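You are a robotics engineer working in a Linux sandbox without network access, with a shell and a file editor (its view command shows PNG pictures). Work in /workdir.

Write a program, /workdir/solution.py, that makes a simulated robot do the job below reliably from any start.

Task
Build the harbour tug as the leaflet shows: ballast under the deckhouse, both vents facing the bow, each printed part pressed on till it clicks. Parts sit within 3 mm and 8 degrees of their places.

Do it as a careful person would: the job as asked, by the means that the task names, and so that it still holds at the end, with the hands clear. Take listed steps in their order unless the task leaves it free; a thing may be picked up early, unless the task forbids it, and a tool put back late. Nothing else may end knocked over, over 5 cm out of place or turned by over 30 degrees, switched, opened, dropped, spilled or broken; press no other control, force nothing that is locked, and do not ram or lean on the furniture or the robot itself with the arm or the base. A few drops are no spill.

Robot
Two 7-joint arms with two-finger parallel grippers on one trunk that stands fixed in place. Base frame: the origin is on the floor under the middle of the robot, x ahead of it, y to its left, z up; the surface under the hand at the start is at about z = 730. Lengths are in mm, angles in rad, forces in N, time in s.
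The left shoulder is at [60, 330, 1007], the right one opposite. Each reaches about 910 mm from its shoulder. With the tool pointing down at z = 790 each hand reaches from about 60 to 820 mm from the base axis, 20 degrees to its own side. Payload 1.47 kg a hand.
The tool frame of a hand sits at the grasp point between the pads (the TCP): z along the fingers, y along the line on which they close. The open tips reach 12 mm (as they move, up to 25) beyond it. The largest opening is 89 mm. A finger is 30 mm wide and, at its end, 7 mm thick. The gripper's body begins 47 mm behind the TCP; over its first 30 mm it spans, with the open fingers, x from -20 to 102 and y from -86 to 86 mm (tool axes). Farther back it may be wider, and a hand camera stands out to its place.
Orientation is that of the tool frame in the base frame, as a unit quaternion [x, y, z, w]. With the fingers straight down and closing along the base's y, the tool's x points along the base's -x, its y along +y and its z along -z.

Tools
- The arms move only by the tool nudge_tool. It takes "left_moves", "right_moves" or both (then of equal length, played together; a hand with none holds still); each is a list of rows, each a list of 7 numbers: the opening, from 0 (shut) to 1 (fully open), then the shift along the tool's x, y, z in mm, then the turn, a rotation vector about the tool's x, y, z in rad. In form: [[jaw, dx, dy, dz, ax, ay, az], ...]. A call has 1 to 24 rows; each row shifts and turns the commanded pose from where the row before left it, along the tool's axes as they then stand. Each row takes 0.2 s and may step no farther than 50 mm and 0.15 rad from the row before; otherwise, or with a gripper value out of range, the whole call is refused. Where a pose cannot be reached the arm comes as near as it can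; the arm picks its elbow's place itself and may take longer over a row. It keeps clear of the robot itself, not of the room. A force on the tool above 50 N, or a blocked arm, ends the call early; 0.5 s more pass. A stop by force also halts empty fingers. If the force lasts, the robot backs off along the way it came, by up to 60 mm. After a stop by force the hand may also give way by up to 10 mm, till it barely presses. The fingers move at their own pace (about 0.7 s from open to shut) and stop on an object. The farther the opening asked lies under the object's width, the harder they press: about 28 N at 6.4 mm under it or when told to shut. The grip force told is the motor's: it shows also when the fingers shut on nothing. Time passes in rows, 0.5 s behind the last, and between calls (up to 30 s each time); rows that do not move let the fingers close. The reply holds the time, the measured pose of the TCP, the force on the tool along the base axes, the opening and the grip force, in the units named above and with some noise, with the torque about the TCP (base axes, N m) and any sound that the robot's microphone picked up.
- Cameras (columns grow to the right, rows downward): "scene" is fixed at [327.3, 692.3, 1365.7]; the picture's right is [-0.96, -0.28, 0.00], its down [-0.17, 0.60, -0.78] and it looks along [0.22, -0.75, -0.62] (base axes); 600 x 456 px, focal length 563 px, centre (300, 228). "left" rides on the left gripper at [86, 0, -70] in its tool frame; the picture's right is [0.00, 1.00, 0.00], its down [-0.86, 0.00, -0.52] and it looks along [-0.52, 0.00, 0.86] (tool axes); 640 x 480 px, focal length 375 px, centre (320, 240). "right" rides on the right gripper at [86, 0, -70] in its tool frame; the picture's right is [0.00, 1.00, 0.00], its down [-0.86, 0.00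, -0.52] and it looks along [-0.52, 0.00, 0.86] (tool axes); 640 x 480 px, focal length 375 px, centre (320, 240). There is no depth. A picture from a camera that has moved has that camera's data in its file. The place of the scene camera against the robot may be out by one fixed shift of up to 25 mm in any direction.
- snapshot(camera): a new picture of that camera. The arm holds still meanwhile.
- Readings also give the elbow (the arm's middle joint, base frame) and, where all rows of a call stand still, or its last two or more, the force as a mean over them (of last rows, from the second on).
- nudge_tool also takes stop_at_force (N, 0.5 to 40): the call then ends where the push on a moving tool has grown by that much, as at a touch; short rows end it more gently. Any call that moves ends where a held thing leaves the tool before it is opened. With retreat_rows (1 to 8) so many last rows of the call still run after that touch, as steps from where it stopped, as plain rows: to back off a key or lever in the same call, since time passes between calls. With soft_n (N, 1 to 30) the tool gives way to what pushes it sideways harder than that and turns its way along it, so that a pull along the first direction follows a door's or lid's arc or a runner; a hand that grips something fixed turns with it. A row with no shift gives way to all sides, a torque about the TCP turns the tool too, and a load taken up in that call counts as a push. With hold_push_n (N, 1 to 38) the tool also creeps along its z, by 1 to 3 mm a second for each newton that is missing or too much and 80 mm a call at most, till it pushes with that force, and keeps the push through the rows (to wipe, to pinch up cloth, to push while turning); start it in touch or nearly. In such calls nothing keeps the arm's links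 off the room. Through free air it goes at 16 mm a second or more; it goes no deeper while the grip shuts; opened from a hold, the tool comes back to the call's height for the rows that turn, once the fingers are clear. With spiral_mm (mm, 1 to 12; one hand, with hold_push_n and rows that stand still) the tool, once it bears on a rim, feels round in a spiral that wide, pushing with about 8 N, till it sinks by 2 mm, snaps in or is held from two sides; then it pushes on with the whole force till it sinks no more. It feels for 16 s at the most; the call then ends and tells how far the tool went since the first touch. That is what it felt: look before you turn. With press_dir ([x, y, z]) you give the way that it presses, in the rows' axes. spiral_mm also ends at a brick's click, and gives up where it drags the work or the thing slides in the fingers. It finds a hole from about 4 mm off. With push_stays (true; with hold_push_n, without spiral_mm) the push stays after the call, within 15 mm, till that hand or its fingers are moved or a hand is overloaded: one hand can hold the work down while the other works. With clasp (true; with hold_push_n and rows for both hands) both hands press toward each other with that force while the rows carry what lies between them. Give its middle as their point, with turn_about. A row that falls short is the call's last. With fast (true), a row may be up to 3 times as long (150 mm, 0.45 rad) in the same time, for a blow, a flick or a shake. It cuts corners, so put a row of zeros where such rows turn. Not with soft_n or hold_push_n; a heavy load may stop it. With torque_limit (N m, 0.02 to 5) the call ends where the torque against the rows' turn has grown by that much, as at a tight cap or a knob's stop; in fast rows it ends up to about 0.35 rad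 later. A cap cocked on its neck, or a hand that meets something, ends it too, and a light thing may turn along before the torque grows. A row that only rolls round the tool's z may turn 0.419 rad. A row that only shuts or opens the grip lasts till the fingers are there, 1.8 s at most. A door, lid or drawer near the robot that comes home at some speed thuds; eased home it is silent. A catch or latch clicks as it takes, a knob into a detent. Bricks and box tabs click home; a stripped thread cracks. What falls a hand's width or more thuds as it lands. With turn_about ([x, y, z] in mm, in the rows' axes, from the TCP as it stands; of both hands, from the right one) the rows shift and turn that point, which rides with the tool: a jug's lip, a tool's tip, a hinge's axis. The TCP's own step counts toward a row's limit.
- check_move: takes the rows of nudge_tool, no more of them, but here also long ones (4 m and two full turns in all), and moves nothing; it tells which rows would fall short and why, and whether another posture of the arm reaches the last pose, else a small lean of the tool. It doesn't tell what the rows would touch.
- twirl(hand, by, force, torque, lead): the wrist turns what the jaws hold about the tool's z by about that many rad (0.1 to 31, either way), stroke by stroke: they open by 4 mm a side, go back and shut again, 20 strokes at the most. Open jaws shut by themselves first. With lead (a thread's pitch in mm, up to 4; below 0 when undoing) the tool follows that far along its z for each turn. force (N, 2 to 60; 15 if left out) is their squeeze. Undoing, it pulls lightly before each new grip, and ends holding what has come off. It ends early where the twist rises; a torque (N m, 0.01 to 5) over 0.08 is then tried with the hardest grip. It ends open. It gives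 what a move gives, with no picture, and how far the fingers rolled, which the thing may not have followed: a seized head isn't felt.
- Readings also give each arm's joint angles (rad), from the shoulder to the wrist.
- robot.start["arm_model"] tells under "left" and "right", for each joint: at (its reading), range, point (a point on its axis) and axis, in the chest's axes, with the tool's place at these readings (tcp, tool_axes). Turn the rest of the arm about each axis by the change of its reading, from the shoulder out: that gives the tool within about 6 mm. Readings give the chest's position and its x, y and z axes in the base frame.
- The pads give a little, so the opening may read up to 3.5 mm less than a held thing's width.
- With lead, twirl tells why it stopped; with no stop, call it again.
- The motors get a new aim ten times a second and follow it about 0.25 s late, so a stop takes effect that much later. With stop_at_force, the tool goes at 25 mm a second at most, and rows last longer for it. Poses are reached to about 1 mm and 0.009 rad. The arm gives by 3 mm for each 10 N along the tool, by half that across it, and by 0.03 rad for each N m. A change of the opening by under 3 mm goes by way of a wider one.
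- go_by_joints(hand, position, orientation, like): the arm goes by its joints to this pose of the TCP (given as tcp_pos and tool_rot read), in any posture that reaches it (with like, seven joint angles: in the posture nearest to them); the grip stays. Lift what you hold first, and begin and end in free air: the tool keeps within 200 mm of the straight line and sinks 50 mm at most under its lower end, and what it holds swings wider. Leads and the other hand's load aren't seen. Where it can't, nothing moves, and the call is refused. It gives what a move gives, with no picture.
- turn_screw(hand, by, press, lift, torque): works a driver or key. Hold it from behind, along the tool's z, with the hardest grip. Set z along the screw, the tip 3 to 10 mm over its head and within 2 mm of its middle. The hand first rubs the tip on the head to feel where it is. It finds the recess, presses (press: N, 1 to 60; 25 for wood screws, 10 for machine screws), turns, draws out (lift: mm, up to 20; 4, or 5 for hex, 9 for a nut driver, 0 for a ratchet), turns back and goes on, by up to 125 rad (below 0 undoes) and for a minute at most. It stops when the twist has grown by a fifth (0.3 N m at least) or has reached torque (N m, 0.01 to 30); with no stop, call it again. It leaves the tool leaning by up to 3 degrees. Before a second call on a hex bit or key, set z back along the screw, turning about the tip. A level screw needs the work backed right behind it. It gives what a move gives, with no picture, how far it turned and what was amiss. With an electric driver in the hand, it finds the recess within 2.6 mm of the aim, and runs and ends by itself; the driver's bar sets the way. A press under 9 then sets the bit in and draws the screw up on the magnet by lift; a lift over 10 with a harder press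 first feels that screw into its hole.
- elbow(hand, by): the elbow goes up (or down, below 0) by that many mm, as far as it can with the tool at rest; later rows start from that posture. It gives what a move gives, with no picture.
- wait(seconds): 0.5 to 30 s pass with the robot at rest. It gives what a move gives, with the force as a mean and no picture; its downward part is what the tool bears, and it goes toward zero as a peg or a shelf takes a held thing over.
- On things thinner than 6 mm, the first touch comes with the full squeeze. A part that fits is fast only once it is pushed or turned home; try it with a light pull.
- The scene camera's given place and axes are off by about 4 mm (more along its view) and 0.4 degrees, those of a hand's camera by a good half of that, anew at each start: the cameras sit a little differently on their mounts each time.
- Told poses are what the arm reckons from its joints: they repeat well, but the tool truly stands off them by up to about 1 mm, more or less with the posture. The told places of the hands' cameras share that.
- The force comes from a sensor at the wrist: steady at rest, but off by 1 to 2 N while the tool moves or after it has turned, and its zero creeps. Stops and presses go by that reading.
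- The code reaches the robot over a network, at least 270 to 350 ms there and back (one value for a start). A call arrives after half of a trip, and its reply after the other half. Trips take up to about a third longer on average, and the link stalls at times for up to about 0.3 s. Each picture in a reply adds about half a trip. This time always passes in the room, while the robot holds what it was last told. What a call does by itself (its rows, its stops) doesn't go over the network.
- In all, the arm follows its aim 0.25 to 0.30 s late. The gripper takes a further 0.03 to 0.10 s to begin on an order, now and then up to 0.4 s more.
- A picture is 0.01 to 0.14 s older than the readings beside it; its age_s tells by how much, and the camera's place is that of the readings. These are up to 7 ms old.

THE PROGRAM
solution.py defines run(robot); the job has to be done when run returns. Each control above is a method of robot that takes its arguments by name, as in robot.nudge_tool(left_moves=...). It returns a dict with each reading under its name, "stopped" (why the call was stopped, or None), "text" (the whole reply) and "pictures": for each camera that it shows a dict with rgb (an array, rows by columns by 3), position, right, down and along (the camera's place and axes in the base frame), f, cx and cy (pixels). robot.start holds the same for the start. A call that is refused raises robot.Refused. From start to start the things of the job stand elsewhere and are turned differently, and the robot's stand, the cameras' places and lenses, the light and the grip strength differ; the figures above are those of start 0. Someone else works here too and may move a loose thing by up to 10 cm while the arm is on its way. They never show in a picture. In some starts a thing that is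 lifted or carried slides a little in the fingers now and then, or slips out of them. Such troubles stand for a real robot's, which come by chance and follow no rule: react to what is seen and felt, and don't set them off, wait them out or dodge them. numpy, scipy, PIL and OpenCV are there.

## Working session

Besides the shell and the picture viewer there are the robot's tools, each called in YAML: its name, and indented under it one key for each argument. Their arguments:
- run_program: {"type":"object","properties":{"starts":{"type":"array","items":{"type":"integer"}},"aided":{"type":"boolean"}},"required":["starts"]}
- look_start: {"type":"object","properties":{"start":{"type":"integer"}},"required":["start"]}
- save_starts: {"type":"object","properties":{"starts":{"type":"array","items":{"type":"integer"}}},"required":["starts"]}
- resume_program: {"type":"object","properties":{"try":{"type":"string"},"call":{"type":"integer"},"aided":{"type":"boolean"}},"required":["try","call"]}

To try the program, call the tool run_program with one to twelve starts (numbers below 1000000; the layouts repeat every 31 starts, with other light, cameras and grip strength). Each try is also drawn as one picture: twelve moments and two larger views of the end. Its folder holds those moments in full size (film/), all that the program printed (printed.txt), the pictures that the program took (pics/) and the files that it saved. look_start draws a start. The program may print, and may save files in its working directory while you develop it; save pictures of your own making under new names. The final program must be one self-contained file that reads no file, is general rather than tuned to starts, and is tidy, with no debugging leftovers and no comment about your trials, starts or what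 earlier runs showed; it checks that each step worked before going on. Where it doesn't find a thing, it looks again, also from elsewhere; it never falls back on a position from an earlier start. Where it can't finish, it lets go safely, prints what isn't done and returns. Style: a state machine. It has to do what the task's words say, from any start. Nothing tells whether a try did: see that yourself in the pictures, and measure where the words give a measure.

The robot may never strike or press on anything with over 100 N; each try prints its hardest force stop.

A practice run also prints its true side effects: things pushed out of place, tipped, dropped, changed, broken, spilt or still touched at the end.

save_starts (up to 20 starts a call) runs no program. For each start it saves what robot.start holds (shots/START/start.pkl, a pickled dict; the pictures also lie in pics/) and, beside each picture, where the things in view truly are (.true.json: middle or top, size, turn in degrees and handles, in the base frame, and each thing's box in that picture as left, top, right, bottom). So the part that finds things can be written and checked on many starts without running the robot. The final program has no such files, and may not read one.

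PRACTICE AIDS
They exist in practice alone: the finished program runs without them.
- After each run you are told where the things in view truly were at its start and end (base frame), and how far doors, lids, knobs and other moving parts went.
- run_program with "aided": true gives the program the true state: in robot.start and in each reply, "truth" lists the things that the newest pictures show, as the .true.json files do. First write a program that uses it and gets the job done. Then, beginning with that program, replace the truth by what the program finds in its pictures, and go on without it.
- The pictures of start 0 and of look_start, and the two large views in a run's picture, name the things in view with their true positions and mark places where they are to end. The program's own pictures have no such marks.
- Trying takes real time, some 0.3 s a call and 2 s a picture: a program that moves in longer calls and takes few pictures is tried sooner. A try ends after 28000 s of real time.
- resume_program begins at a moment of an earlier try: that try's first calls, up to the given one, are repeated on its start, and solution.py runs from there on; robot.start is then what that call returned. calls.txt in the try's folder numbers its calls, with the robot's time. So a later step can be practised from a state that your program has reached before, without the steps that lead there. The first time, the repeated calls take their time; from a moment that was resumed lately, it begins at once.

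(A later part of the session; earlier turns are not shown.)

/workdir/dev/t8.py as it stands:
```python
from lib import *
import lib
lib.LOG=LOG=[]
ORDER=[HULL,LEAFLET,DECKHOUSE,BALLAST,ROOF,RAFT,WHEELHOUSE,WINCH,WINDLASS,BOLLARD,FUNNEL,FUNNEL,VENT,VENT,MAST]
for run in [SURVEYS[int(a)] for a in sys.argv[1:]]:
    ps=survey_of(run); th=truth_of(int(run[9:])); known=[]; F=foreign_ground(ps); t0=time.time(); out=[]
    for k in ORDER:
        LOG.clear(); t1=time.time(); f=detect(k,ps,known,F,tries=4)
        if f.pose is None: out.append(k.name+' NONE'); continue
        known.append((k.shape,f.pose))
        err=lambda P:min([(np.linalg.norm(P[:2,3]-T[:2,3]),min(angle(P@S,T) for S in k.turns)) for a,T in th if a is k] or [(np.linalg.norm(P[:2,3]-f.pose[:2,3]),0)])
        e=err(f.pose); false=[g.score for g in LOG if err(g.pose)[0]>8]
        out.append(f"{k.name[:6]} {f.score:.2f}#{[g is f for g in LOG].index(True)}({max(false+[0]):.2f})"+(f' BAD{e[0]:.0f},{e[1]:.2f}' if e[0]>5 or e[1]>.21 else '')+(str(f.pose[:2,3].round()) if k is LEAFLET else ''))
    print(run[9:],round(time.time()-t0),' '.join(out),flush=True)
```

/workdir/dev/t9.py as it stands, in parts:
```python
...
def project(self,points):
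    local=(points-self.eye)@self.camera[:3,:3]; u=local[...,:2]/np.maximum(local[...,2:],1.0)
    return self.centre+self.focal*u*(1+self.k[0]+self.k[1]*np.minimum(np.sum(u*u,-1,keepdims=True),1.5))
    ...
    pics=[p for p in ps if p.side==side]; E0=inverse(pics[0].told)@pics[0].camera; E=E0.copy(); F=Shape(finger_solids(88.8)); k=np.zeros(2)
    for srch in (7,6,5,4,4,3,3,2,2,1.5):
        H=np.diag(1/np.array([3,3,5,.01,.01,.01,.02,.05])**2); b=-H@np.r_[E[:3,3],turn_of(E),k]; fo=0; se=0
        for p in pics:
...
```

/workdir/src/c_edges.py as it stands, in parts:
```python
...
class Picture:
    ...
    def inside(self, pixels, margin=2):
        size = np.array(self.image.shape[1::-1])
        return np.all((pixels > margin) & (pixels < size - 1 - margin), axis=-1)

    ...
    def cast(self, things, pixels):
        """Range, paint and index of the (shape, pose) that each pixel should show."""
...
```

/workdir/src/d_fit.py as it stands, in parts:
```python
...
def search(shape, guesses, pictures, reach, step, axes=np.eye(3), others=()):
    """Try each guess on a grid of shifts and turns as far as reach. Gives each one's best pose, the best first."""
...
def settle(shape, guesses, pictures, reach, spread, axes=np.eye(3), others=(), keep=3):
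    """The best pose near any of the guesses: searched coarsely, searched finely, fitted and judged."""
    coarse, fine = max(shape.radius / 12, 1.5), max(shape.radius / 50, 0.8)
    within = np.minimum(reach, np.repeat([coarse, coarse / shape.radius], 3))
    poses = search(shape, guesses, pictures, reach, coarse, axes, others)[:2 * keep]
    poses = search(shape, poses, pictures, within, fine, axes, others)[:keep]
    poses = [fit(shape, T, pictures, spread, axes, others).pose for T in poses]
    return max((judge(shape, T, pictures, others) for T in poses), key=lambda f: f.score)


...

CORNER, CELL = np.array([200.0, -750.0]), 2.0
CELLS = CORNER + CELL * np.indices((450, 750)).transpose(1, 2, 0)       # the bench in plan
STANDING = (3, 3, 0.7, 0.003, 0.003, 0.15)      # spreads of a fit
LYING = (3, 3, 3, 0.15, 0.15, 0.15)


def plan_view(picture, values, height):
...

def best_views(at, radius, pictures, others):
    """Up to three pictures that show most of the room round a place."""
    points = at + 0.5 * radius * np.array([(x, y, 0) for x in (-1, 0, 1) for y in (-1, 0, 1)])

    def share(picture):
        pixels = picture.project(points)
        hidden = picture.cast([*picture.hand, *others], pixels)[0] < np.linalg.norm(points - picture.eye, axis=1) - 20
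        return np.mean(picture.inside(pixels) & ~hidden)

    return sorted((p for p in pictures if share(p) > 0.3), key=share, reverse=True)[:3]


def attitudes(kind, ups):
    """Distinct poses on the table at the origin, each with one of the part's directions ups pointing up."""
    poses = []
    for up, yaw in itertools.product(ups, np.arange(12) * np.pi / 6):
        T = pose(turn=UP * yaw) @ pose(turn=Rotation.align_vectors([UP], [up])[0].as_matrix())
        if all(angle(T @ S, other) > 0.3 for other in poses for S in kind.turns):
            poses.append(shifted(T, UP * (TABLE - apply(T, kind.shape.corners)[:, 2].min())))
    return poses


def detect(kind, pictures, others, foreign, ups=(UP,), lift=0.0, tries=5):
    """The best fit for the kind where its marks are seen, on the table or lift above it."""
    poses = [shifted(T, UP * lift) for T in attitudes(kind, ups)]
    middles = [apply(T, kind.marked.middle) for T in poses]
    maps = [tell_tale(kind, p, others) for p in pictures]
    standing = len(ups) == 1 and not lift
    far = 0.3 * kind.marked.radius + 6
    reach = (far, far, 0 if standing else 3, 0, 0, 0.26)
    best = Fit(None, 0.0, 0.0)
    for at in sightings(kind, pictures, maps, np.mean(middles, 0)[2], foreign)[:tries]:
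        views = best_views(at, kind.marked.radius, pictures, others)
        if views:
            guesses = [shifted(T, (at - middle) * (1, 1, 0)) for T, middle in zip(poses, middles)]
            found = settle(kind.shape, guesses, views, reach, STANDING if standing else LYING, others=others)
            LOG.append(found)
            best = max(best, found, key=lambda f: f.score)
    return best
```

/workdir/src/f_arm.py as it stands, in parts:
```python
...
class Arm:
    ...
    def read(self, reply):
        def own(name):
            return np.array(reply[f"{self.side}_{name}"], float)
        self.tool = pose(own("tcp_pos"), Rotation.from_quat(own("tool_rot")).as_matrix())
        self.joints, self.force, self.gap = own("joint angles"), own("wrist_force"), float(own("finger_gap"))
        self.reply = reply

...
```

View /workdir/dev/m.png

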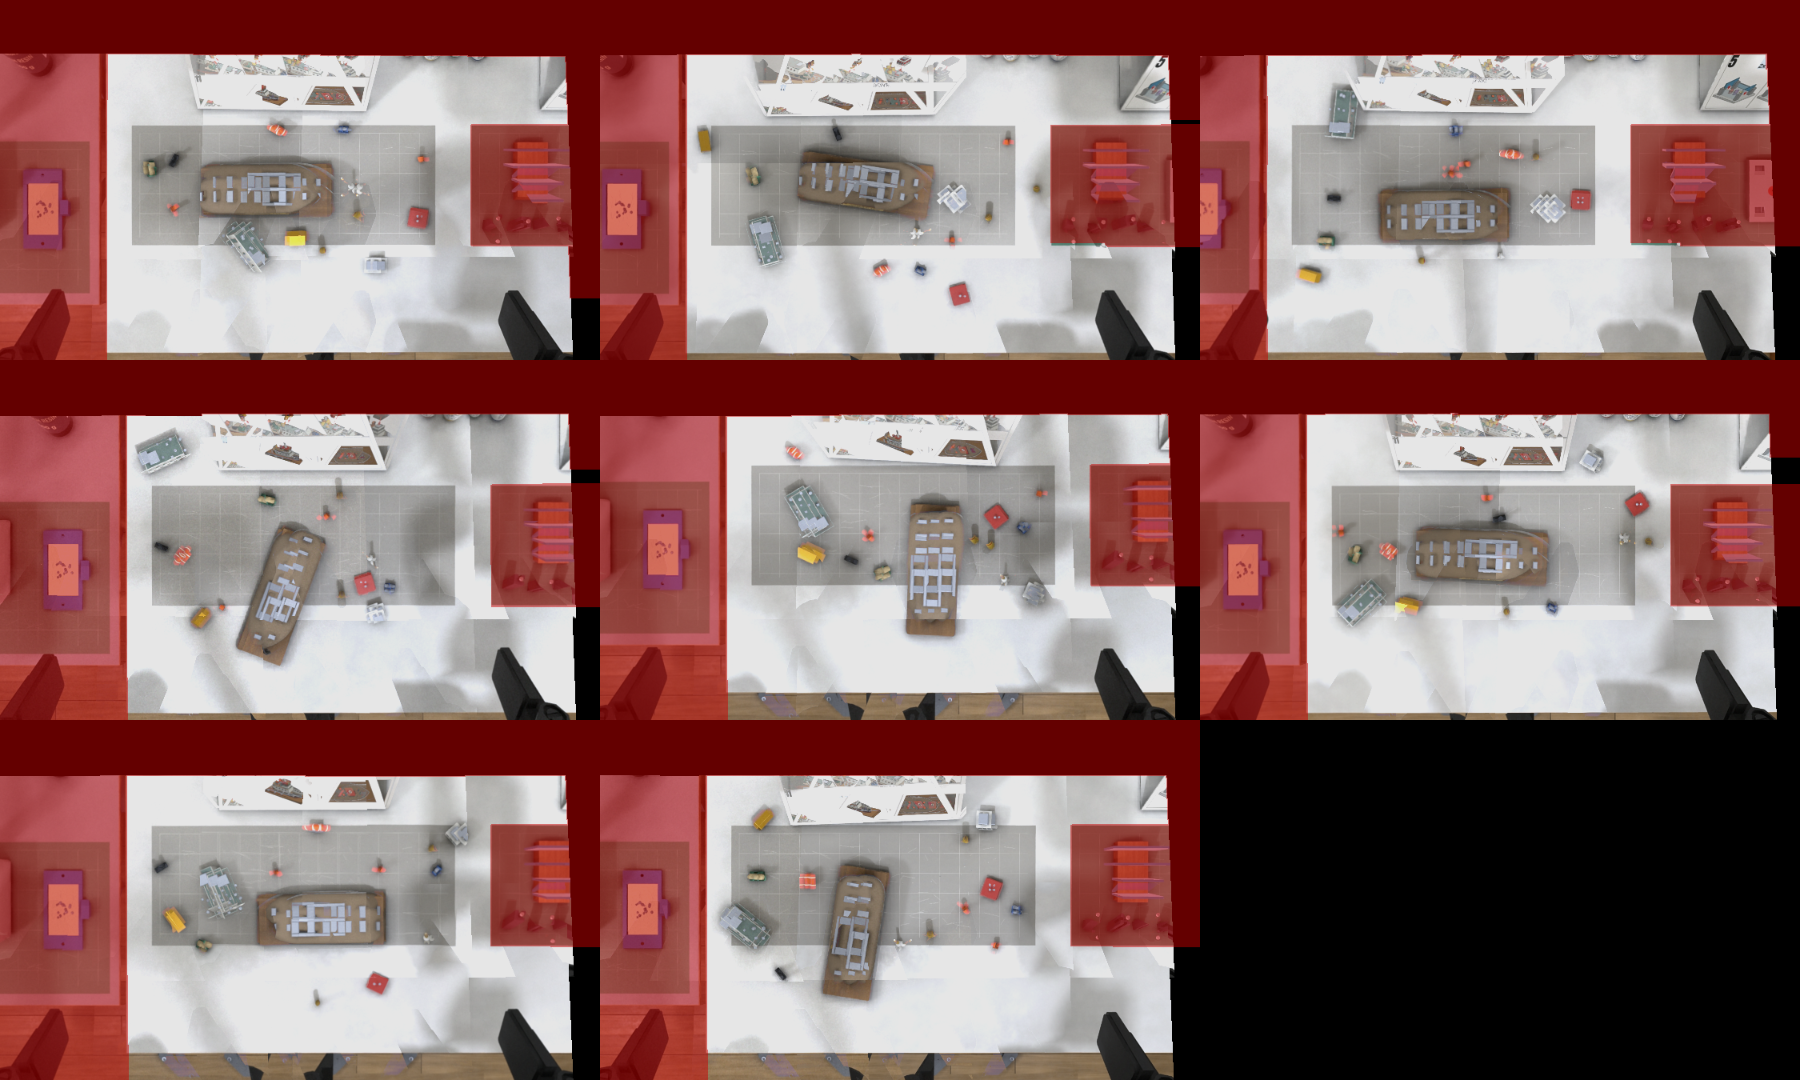

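```bash
cd /workdir; sed -i 's/np.array(\[200.0, -750.0\])/np.array([100.0, -750.0])/; s/np.indices((450, 750))/np.indices((500, 750))/' src/d_fit.py; cd dev; sed -i 's/for srch in (7,6,5,4,4,3,3,2,2,1.5):/for srch in (7,7,7,7,6,6,6,5,5,4,4,3,3,2,2,1.5):/; s/\.02,\.05\]/.02,.001]/' t9.py; python t9.py 7 4
```

```text
018_start123 right [-1.47  0.84  2.91] [ 0.29 -1.09 -2.51] -> [-1.99  0.54  1.63] [-3.66  2.2  -5.13] f,k1 % [1.34 0.04] 0.5
018_start123 left [ 0.09  1.58 -2.38] [0.91 2.15 4.83] -> [ 0.43  1.59 -2.34] [ 1.13 -0.17  6.  ] f,k1 % [-0.04 -0.03] 0.57
018_start111 right [ 1.49  0.74 -6.12] [ 1.09 -1.54  0.49] -> [ 1.35  0.71 -5.7 ] [ 1.05 -0.49  0.52] f,k1 % [-0.37 -0.  ] 0.6
018_start111 left [ 0.96 -0.91  6.54] [ 3.29 -0.31  0.65] -> [ 1.21 -0.86  6.23] [ 3.74 -2.28  1.23] f,k1 % [0.28 0.05] 0.67
```

```bash
cd /workdir; python - <<'E'
s=open('src/d_fit.py').read()
a=s.index('def best_views('); b=s.index('def attitudes(')
s=s[:a]+'''def best_views(at, radius, pictures, others):
    """Up to three pictures that show most of the room round a place; by one camera, as they share its errors."""
    points = at + 0.7 * radius * np.array([(x, y, 0) for x in (-1, 0, 1) for y in (-1, 0, 1)])

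    def share(picture):
        pixels = picture.project(points)
        hidden = picture.cast([*picture.hand, *others], pixels)[0] < np.linalg.norm(points - picture.eye, axis=1) - 20
        return np.mean(picture.inside(pixels) & ~hidden)

    shares = {p: share(p) for p in pictures}
    views = sorted((p for p in pictures if shares[p] > 0.3), key=shares.get, reverse=True)
    side = max(("left", "right"), key=lambda side: sum(shares[p] ** 2 for p in views if p.side == side))
    return [p for p in views if p.side == side][:3]


'''+s[b:]
s=s.replace('''    poses = search(shape, guesses, pictures, reach, coarse, axes, others)[:2 * keep]
''','''    poses = search(shape, guesses, pictures, reach, coarse, axes, others)[:2 * keep]
    poses = search(shape, poses, pictures, np.minimum(reach, 3 * within), coarse, axes, others)
''')
s=s.replace('''            best = max(best, found, key=lambda f: f.score)
''','''            best = max(best, found, key=lambda f: f.score)
        if best.score > SURE:
            break
''').replace("LYING = (3, 3, 3, 0.15, 0.15, 0.15)\n","LYING = (3, 3, 3, 0.15, 0.15, 0.15)\nSURE, LIKELY = 0.4, 0.22                        # scores of a fit\n")
open('src/d_fit.py','w').write(s)
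E
cd dev; sed -i 's/tries=4/tries=8/' t8.py; export OMP_NUM_THREADS=1 OPENBLAS_NUM_THREADS=1; (python t8.py 0 1 2 3 & python t8.py 4 5 6 7 8; wait)
```

```text
111 35 hull 0.47#0(0.00) leafle 0.47#0(0.00)[ 221. -450.] deckho 0.72#0(0.00) ballas 0.65#0(0.00) roof 0.63#0(0.00) raft 0.49#0(0.00) wheelh 0.45#0(0.00) winch 0.57#0(0.00) windla 0.48#0(0.00) bollar 0.62#0(0.00) funnel 0.46#0(0.00) funnel 0.43#2(0.06) vent 0.70#0(0.00) vent 0.62#0(0.00) mast 0.14#6(0.14) BAD617,0.05
100 36 hull 0.48#0(0.00) leafle 0.48#0(0.00)[ 221. -434.] deckho 0.73#0(0.00) ballas 0.54#0(0.00) roof 0.74#0(0.00) raft 0.44#0(0.00) wheelh 0.68#0(0.00) winch 0.69#0(0.00) windla 0.61#0(0.00) bollar 0.68#0(0.00) funnel 0.49#1(0.11) funnel 0.42#1(0.11) vent 0.61#0(0.00) vent 0.62#0(0.00) mast 0.58#1(0.13)
103 38 hull 0.48#0(0.00) leafle 0.48#0(0.00)[ 222. -430.] deckho 0.67#0(0.00) ballas 0.58#0(0.00) roof 0.71#0(0.00) raft 0.38#0(0.12) wheelh 0.61#0(0.00) winch 0.57#0(0.00) windla 0.65#0(0.00) bollar 0.65#0(0.00) funnel 0.46#0(0.00) funnel 0.51#1(0.07) vent 0.59#0(0.00) vent 0.58#0(0.00) mast 0.60#1(0.12)
113 42 hull 0.51#0(0.00) leafle 0.46#0(0.00)[ 859. -155.] deckho 0.70#0(0.00) ballas 0.60#0(0.00) roof 0.65#0(0.00) raft 0.49#0(0.00) wheelh 0.08#1(0.08) BAD303,0.54 winch 0.65#0(0.00) windla 0.56#0(0.00) bollar 0.66#0(0.00) funnel 0.41#0(0.00) funnel 0.41#0(0.00) vent 0.60#0(0.00) vent 0.53#0(0.00) BAD2,1.64 mast 0.45#7(0.11)
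105 34 hull 0.48#0(0.00) leafle 0.49#0(0.00)[ 220. -446.] deckho 0.76#0(0.00) ballas 0.78#0(0.00) roof 0.75#0(0.00) raft 0.43#0(0.00) wheelh 0.55#0(0.00) winch 0.61#0(0.00) windla 0.59#0(0.00) bollar 0.77#0(0.00) funnel 0.55#0(0.00) funnel 0.47#0(0.00) vent 0.58#0(0.00) vent 0.56#0(0.00) mast 0.14#1(0.14) BAD342,0.09
121 34 hull 0.46#0(0.00) leafle 0.42#0(0.00)[844. -73.] deckho 0.70#0(0.00) ballas 0.58#0(0.00) roof 0.76#0(0.00) raft 0.41#0(0.00) wheelh 0.65#0(0.00) winch 0.53#0(0.00) windla 0.67#0(0.00) bollar 0.57#0(0.00) funnel 0.58#0(0.00) funnel 0.50#0(0.00) vent 0.76#0(0.00) vent 0.59#0(0.00) mast 0.45#0(0.00)
109 41 hull 0.44#1(0.00) leafle 0.41#0(0.00)[221. 474.] deckho 0.62#0(0.00) ballas 0.57#0(0.00) roof 0.76#0(0.00) raft 0.47#0(0.00) wheelh 0.64#0(0.00) winch 0.63#0(0.00) windla 0.60#0(0.00) bollar 0.60#0(0.00) funnel 0.51#0(0.00) funnel 0.48#1(0.02) vent 0.42#0(0.00) BAD3,2.99 vent 0.75#0(0.00) mast 0.13#7(0.13) BAD643,0.01
123 56 hull 0.38#0(0.10) leafle 0.49#0(0.00)[ 896. -129.] deckho 0.64#0(0.00) ballas 0.60#0(0.00) roof 0.69#0(0.00) raft 0.28#0(0.08) wheelh 0.56#0(0.00) winch 0.64#0(0.00) windla 0.53#0(0.00) bollar 0.65#0(0.00) funnel 0.43#0(0.00) funnel 0.41#0(0.00) vent 0.48#0(0.00) vent 0.52#0(0.00) mast 0.11#3(0.11) BAD751,0.08
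126 32 hull 0.57#0(0.00) leafle 0.43#0(0.00)[868. -60.] deckho 0.72#0(0.00) ballas 0.79#0(0.00) roof 0.74#0(0.00) raft 0.45#0(0.00) wheelh 0.67#0(0.00) winch 0.60#0(0.00) windla 0.68#0(0.00) bollar 0.66#0(0.00) funnel 0.53#0(0.00) funnel 0.47#0(0.00) vent 0.61#0(0.00) vent 0.68#0(0.00) mast 0.50#4(0.13)
```

```bash
cd /workdir; ls; ls src dev; wc -l src/*.py; cat src/a_geometry.py src/b_models.py
```

```text
dev
pics
runs
shots
solution.py
src
src_old
start0
dev:
allt.pkl
b2.py
b3.py
base.py
bundle.py
crops.py
e1.py
e2.py
e3.py
fingerfit.py
fingers.pkl
fit.pkl
kin.py
lay.py
lib.py
m.png
m1.png
mk.sh
mont.py
ortho.py
params.py
scenes0.png
scenes1.png
scenes2.png
t1.py
t10.py
t2.py
t3.py
t4.py
t5.py
t6.py
t7.py
t8.py
t9.py
x1.py
x2.py
x3.py
x4.py
x4h.py
x5.py

src:
a_geometry.py
b_models.py
c_edges.py
d_fit.py
e_kinematics.py
f_arm.py
  156 src/a_geometry.py
  170 src/b_models.py
  157 src/c_edges.py
  197 src/d_fit.py
   61 src/e_kinematics.py
   76 src/f_arm.py
  817 total
import itertools
from dataclasses import dataclass

import cv2
import numpy as np
from scipy.spatial.transform import Rotation

# ----------------------------------------------------------------------------
# Poses (4 x 4 matrices; mm and rad)
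# ----------------------------------------------------------------------------

UP = np.array([0.0, 0.0, 1.0])


def pose(at=(0, 0, 0), turn=(0, 0, 0)):
    """A pose from a place and a rotation vector or matrix."""
    turn = np.asarray(turn, float)
    T = np.eye(4)
    T[:3, :3] = turn if turn.ndim == 2 else cv2.Rodrigues(turn)[0]
    T[:3, 3] = at
    return T


def inverse(T):
    return pose(-T[:3, :3].T @ T[:3, 3], T[:3, :3].T)


def apply(T, points):
    return np.asarray(points, float) @ T[:3, :3].T + T[:3, 3]


def shifted(T, by):
    return pose(T[:3, 3] + by, T[:3, :3])


def spun(T, about, turn):
    """T, turned round a point by a rotation vector in the base frame."""
    return pose(about, turn) @ shifted(T, -np.asarray(about))


def turn_of(R):
    return Rotation.from_matrix(R[:3, :3]).as_rotvec()


def distance(A, B):
    return float(np.linalg.norm(A[:3, 3] - B[:3, 3]))


def angle(A, B):
    return float(np.arccos(np.clip((np.trace(A[:3, :3].T @ B[:3, :3]) - 1) / 2, -1, 1)))


def unit(v):
    return v / np.maximum(np.linalg.norm(v, axis=-1, keepdims=True), 1e-9)


# ----------------------------------------------------------------------------
# Shapes: unions of convex solids
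# ----------------------------------------------------------------------------

class Solid:
    """A convex solid of one paint, lofted through rings of equally many corners."""

    def __init__(self, paint, rings, traced=True):
        rings = np.array(rings, float)
        count, k = rings.shape[:2]
        self.paint, self.rings, self.traced = paint, rings, traced
        self.corners = rings.reshape(-1, 3)
        ahead = np.roll(rings, -1, axis=1)
        sides = np.cross(ahead[1:] - rings[:-1], rings[1:] - ahead[:-1]).reshape(-1, 3)
        caps = [np.cross(rings[i], ahead[i]).sum(0) for i in (0, -1)]
        normals = unit(np.vstack([sides, caps]))
        anchors = np.vstack([rings[:-1].reshape(-1, 3), rings[[0, -1], 0]])
        outward = np.sum(normals * (anchors - self.corners.mean(0)), 1)
        self.normals = normals * np.sign(outward)[:, None]
        self.offsets = np.sum(self.normals * anchors, 1)
        edges = []
        for i, j in itertools.product(range(count if traced else 0), range(k)):
            here, last = i * k + j, i == count - 1
            edges.append((here, i * k + (j + 1) % k,
                          here - k if i else len(sides), len(sides) + 1 if last else here))
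            if not last:
                edges.append((here, here + k, here, i * k + (j - 1) % k))
        self.edges = np.array(edges, int).reshape(-1, 4)

    def moved(self, T):
        return Solid(self.paint, apply(T, self.rings), self.traced)


def block(paint, size, z, at=(0, 0), chamfer=0.0, traced=True):
    """A box between the heights z, with its top edges chamfered."""
    def ring(inset, height):
        return [(at[0] + sx * (size[0] / 2 - inset), at[1] + sy * (size[1] / 2 - inset), height)
                for sx, sy in ((1, 1), (-1, 1), (-1, -1), (1, -1))]
    rings = [ring(0, z[0]), ring(0, z[1] - chamfer)]
    if chamfer:
        rings.append(ring(chamfer, z[1]))
    return Solid(paint, rings, traced)


def turned(paint, profile, axis=2, at=(0, 0, 0), sides=16, traced=True):
    """A body of revolution; the profile lists (place along the axis, radius)."""
    turns = 2 * np.pi * (np.arange(sides) + 0.5) / sides
    swell = 3 / (1 + 2 * np.cos(np.pi / sides))
    rings = [np.c_[np.full(sides, h), swell * r * np.cos(turns), swell * r * np.sin(turns)]
             for h, r in profile]
    return Solid(paint, np.roll(rings, axis, axis=2) + at, traced)


class Shape:
    """Solids gathered into arrays, for casting rays and tracing outlines."""

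    def __init__(self, solids):
        self.solids = solids
        self.corners = np.vstack([s.corners for s in solids])
        self.normals = np.vstack([s.normals for s in solids])
        self.offsets = np.concatenate([s.offsets for s in solids])
        self.paints = np.array([PAINT_NAMES.index(s.paint) for s in solids])
        corner0 = np.cumsum([0] + [len(s.corners) for s in solids])
        self.first_face = np.cumsum([0] + [len(s.normals) for s in solids])[:-1]
        self.edges = np.vstack([s.edges + (c, c, f, f)
                                for s, c, f in zip(solids, corner0, self.first_face)])
        self.creased = np.sum(self.normals[self.edges[:, 2]] * self.normals[self.edges[:, 3]], 1) < 0.8
        self.low, self.high = self.corners.min(0), self.corners.max(0)
        self.middle = (self.low + self.high) / 2
        self.radius = np.linalg.norm(self.corners - self.middle, axis=1).max()

    def cast(self, eye, rays):
        """Range and paint of what unit rays from the eye hit first (inf and -1 for a miss)."""
        reach = np.full(len(rays), np.inf)
        paint = np.full(len(rays), -1)
        to_middle = self.middle - eye
        near = np.flatnonzero(to_middle @ to_middle - (rays @ to_middle) ** 2 < self.radius ** 2)
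        if len(near):
            rate = (rays[near] @ self.normals.T).astype(np.float32)
            rate[np.abs(rate) < 1e-7] = 1e-7
            at = (self.offsets - self.normals @ eye).astype(np.float32) / rate
            enter = np.maximum.reduceat(np.where(rate < 0, at, -np.inf), self.first_face, axis=1)
            leave = np.minimum.reduceat(np.where(rate > 0, at, np.inf), self.first_face, axis=1)
            enter[(enter > leave) | (enter < 0)] = np.inf
            reach[near] = enter.min(1)
            paint[near] = np.where(np.isfinite(reach[near]), self.paints[enter.argmin(1)], -1)
        return reach, paint

    def outline(self, eye, spacing):
        """Edges and fractions along them: even samples of the contours and creases facing the eye."""
        facing = self.normals @ eye > self.offsets
        one, other = facing[self.edges[:, 2]], facing[self.edges[:, 3]]
        edges = self.edges[(one != other) | (one & self.creased)]
        lengths = np.linalg.norm(self.corners[edges[:, 1]] - self.corners[edges[:, 0]], axis=1)
        counts = np.maximum(np.round(lengths / spacing), 1).astype(int)
        which = np.repeat(np.arange(len(edges)), counts)
        within = np.arange(len(which)) - (np.cumsum(counts) - counts)[which]
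        return edges[which], (within + 0.5) / counts[which]


# ----------------------------------------------------------------------------
# The kit. A part's frame is at the middle of its foot, with x toward the bow
# once it is mounted.
# ----------------------------------------------------------------------------

PAINTS = {
    "white": (0.9, 0.9, 0.89), "peg": (0.69, 0.72, 0.78), "grey": (0.43, 0.45, 0.49),
    "black": (0.18, 0.19, 0.2), "glass": (0.22, 0.26, 0.3), "hand": (0.15, 0.15, 0.15),
    "yellow": (0.65, 0.51, 0.19), "orange": (0.81, 0.4, 0.23), "red": (0.72, 0.3, 0.28),
    "green": (0.19, 0.31, 0.25), "sage": (0.45, 0.52, 0.51), "blue": (0.19, 0.26, 0.39),
    "rope": (0.66, 0.6, 0.47), "deck": (0.53, 0.47, 0.39), "wood": (0.43, 0.34, 0.25),
    "print": (0.9, 0.9, 0.9), "ground": (0.75, 0.75, 0.75),
}
PAINT_NAMES = list(PAINTS)
SIDES = (1, -1)
X, Y = 0, 1
TABLE = 730.0
DECK = 42.5


@dataclass
class Grip:
    """Two opposite faces that the pads may close on."""
    axis: int
    width: float
    across: float           # half the faces' level extent
    heights: tuple
    middle: float = 0.0
    floor: float = -np.inf  # the part is wider below this height


@dataclass(eq=False)
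class Kind:
    name: str
    solids: list
    marks: tuple            # the paints that give it away
    folds: int              # in how many ways it may be turned about z and look the same
    grips: tuple = ()

    def __post_init__(self):
        self.shape = Shape(self.solids)
        self.marked = Shape([solid for solid in self.solids if solid.paint in self.marks])
        self.turns = np.array([pose(turn=UP * 2 * np.pi * k / self.folds) for k in range(self.folds)])


def hull_solids(outlined):
    """The hull on its stand. Its pegs are known exactly, its outline only roughly."""
    half = [(-147.5, 18.9, 48), (-141.5, 29.7, 48), (-131.5, 38, 48), (-119.5, 43.6, 48), (-101.5, 46.3, 48),
            (58.5, 46.4, 48), (78.5, 43.7, 49), (98.5, 36.6, 50.5), (118.5, 25.2, 52), (133.5, 14, 54.5)]
    rail = np.array([(-150, 0, 48), *half, (146, 0, 55), *[(x, -y, z) for x, y, z in half[::-1]]])
    outer = rail[:, :2]
    inward = unit(np.roll(outer, -1, 0) - outer)[:, ::-1] * (1, -1)
    mitre = inward + np.roll(inward, 1, 0)
    inner = outer + 3.6 * mitre / np.sum(mitre * inward, 1)[:, None]

    def slab(paint, ring, z):
        return Solid(paint, [np.c_[ring, np.full(len(ring), h)] for h in z], traced=False)

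    def post(k):
        return [(*outer[k], DECK - 5), rail[k], (*inner[k], rail[k, 2]), (*inner[k], DECK - 5)]

    return [block("wood", (323, 119.5), (0, 17.5), traced=outlined),
            slab("black", outer, (17, DECK - 0.1)), slab("deck", inner, (DECK - 0.1, DECK)),
            *[Solid("black", [post(k - 1), post(k)], outlined) for k in range(len(rail))],
            *[block("peg", size, (DECK, DECK + 5), (x, 0), 1) for x, size in (
                (-126.5, (8, 20)), (-95.6, (7, 24)), (-61.7, (14, 26)), (101.7, (10, 16)))],
            *[block("peg", (83.8, 7.1), (DECK, DECK + 7), (20, s * 16.05), 1) for s in SIDES],
            *[block("peg", (16.5, 25), (DECK, DECK + 7), (20 + s * 33.65, 0), 1) for s in SIDES]]


HULL = Kind("hull", hull_solids(outlined=True), ("deck", "wood"), 1)
LEAFLET = Kind("leaflet", [solid.moved(pose((-25, 0, 0), (0, 0.53, 0))) for solid in (
    block("wood", (0.2, 144), (25.5, 76.5), (-0.1, 0)),
    *[block("print", (6, 420), (z, z + 12), (3, 122), traced=False) for z in range(0, 300, 12)])], ("wood",), 1)
BALLAST = Kind("ballast", [block("yellow", (49.7, 23.8), (0.6, 17.6))], ("yellow",), 2,
               (Grip(Y, 24, 24, (1, 17)), Grip(X, 50, 11, (1, 17))))
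DECKHOUSE = Kind("deckhouse", [
    block("white", (109.8, 51.9), (0.4, 25.9)), block("sage", (107.7, 49.8), (25.9, 26)),
    block("peg", (24, 28), (26, 32), (32, 0), 1),
    *[block("peg", (5.7, 5.7), (26, 33.9), (-9, s * 16), 1) for s in SIDES],
    *[turned("peg", [(26, 4), (32.9, 4), (33.9, 3)], at=(-41, s * 14, 0)) for s in SIDES]], ("sage", "peg"), 1,
    (Grip(Y, 52, 54, (1, 25)), Grip(X, 24, 13, (26, 31.5), middle=32, floor=26)))
WINCH = Kind("winch", [
    block("green", (23.6, 37.4), (0.4, 9.6)), turned("rope", [(-12, 6.8), (12, 6.8)], Y, (0, 0, 19)),
    *[turned("green", [(s * 12, 9.9), (s * 15, 9.9)], Y, (0, 0, 19)) for s in SIDES]], ("green",), 2,
    (Grip(Y, 30, 7, (12, 26), floor=9.6), Grip(Y, 37.6, 11, (1, 9)), Grip(X, 23.8, 18, (1, 9))))
RAFT = Kind("raft", [
    block("grey", (15.2, 29.4), (0, 9.2)),
    turned("orange", [(-19, 4.8), (-16.4, 7.9), (16.4, 7.9), (19, 4.8)], Y, (0, 0, 15.7)),
    *[turned("white", [(s * 7.85, 8.1), (s * 10.15, 8.1)], Y, (0, 0, 15.7)) for s in SIDES]], ("orange",), 2,
    (Grip(X, 16, 14, (1, 17)), Grip(Y, 38, 3, (12.7, 18.7))))
BOLLARD = Kind("bollard", [
    block("black", (13.7, 33.4), (0.2, 9.3)), block("black", (4.5, 31.6), (15.2, 19.2)),
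    *[turned("black", [(9.3, 3.9), (23.6, 3.9)], at=(0, s * 10, 0)) for s in SIDES],
    *[turned("black", [(23.6, 5.1), (25.5, 5.1)], at=(0, s * 10, 0)) for s in SIDES]], ("black",), 2,
    (Grip(Y, 34, 6.5, (1, 9)), Grip(X, 14, 16, (1, 9))))
WINDLASS = Kind("windlass", [
    block("blue", (17.7, 25.6), (0.5, 9.5)), turned("grey", [(-7, 4.35), (7, 4.35)], Y, (0, 0, 16)),
    *[turned("blue", [(s * 7, 6.9), (s * 10, 6.9)], Y, (0, 0, 16)) for s in SIDES]], ("blue",), 2,
    (Grip(Y, 20, 5, (11, 21), floor=9.5), Grip(Y, 26, 8, (1, 9)), Grip(X, 18, 12, (1, 9))))
FUNNEL = Kind("funnel", [
    turned("yellow", [(0.8, 8.35), (31.7, 8.35)]), turned("red", [(23.6, 8.45), (27.6, 8.45)]),
    turned("black", [(31.7, 8.6), (39.8, 8.6)])], ("yellow",), 16, (Grip(Y, 17, 0, (1, 39)),))
VENT = Kind("vent", [
    block("orange", (12.5, 12.5), (0.3, 11.5)), turned("orange", [(11.5, 4.45), (21, 4.45)]),
    turned("orange", [(-4.2, 5), (0.5, 6.15), (6.45, 6.4)], X, (0, 0, 22)),
    turned("black", [(6.45, 5.2), (6.55, 5.2)], X, (0, 0, 22))], ("orange",), 1,
    (Grip(Y, 13, 6, (1, 11)), Grip(X, 13, 6, (1, 11))))
WHEELHOUSE = Kind("wheelhouse", [
    block("white", (35.7, 39.7), (0.7, 23.8)), block("peg", (21.8, 25.8), (23.8, 29), chamfer=1),
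    *[block("glass", (8, 39.9), (11.5, 20.6), (k * 11, 0)) for k in (-1, 0, 1)],
    *[block("glass", (35.9, 9), (11.5, 20.6), (0, k * 12)) for k in (-1, 0, 1)]], ("peg", "glass"), 2,
    (Grip(Y, 40, 17, (1, 23)), Grip(X, 36, 19, (1, 23))))
ROOF = Kind("roof", [
    block("red", (41.3, 45.2), (0.6, 9.2)), turned("peg", [(9.2, 3), (16.8, 3), (17.8, 2)])], ("red",), 2,
    (Grip(Y, 46, 20, (1, 9)), Grip(X, 42, 22, (1, 9))))
MAST = Kind("mast", [
    turned("white", [(0.2, 7.5), (16, 7.5), (17.6, 1.8)]), turned("white", [(17.6, 1.8), (54, 1.8)]),
    *[turned("yellow", [(z, 3.9), (z + 5.2, 2.7)]) for z in (29.2, 38.2, 47.1)]], ("yellow",), 16,
    (Grip(Y, 15, 0, (1, 16)),))


@dataclass(eq=False)
class Step:
    kind: Kind
    at: tuple               # in the hull's frame, from the deck up
    peg: float              # how far the part slides onto its peg or into its well

    def __post_init__(self):
        self.place = pose(np.add(self.at, UP * DECK))
        self.printed = self.kind is not BALLAST
        self.stacked = self.at[2] > 0


STEPS = [Step(BALLAST, (20, 0, 0), 7), Step(DECKHOUSE, (20, 0, 0), 7), Step(WINCH, (-61.7, 0, 0), 5),
         Step(RAFT, (-126.5, 0, 0), 5), Step(BOLLARD, (-95.6, 0, 0), 5), Step(WINDLASS, (101.7, 0, 0), 5),
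         *[Step(FUNNEL, (-21, s * 14, 26), 8) for s in SIDES], *[Step(VENT, (11, s * 16, 26), 8) for s in SIDES],
         Step(WHEELHOUSE, (52, 0, 26), 6), Step(ROOF, (52, 0, 50), 5), Step(MAST, (52, 0, 59), 9)]


# ----------------------------------------------------------------------------
# The gripper, in the tool's frame
# ----------------------------------------------------------------------------

FULL_GAP = 88.8
CAMERA_MOUNT = pose((85.7, 0, -70.5), Rotation.from_matrix(
    [[0, -0.8557, -0.5174], [1, 0, 0], [0, -0.5174, 0.8557]]).as_matrix())


def fingertip(gap):
    """How far the fingertips reach beyond the TCP."""
    return np.sqrt(55 ** 2 - (gap / 2 - 8.94) ** 2) - 30.04


def finger_solids(gap):
    tip, g = fingertip(gap), gap / 2

    def plate(y, half, z, corner):
        ring = [(half, z[0]), (half, z[1] - corner), (half - 0.3 * corner, z[1] - 0.3 * corner), (half - corner, z[1])]
        ring += [(-x, h) for x, h in ring[::-1]]
        return Solid("hand", [[(x, side, h) for x, h in ring] for side in y])

    return [solid for s in SIDES for solid in (
        plate((s * g, s * (g + 1.5)), 14.6, (tip - 38, tip - 1.25), 2.5),
        plate((s * (g + 1.5), s * (g + 6.85)), 15.9, (tip - 36, tip - 0.8), 2.5),
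        plate((s * (g + 1.5), s * (g + 13.8)), 7.9, (tip - 46, tip - 9.8), 2.8),
        block("hand", (33, 18), (tip - 80, tip - 38), (0, s * (g + 10.5)), traced=False),
        block("hand", (30, 30), (tip - 80, tip - 45), (0, s * (g + 27)), traced=False))]
```

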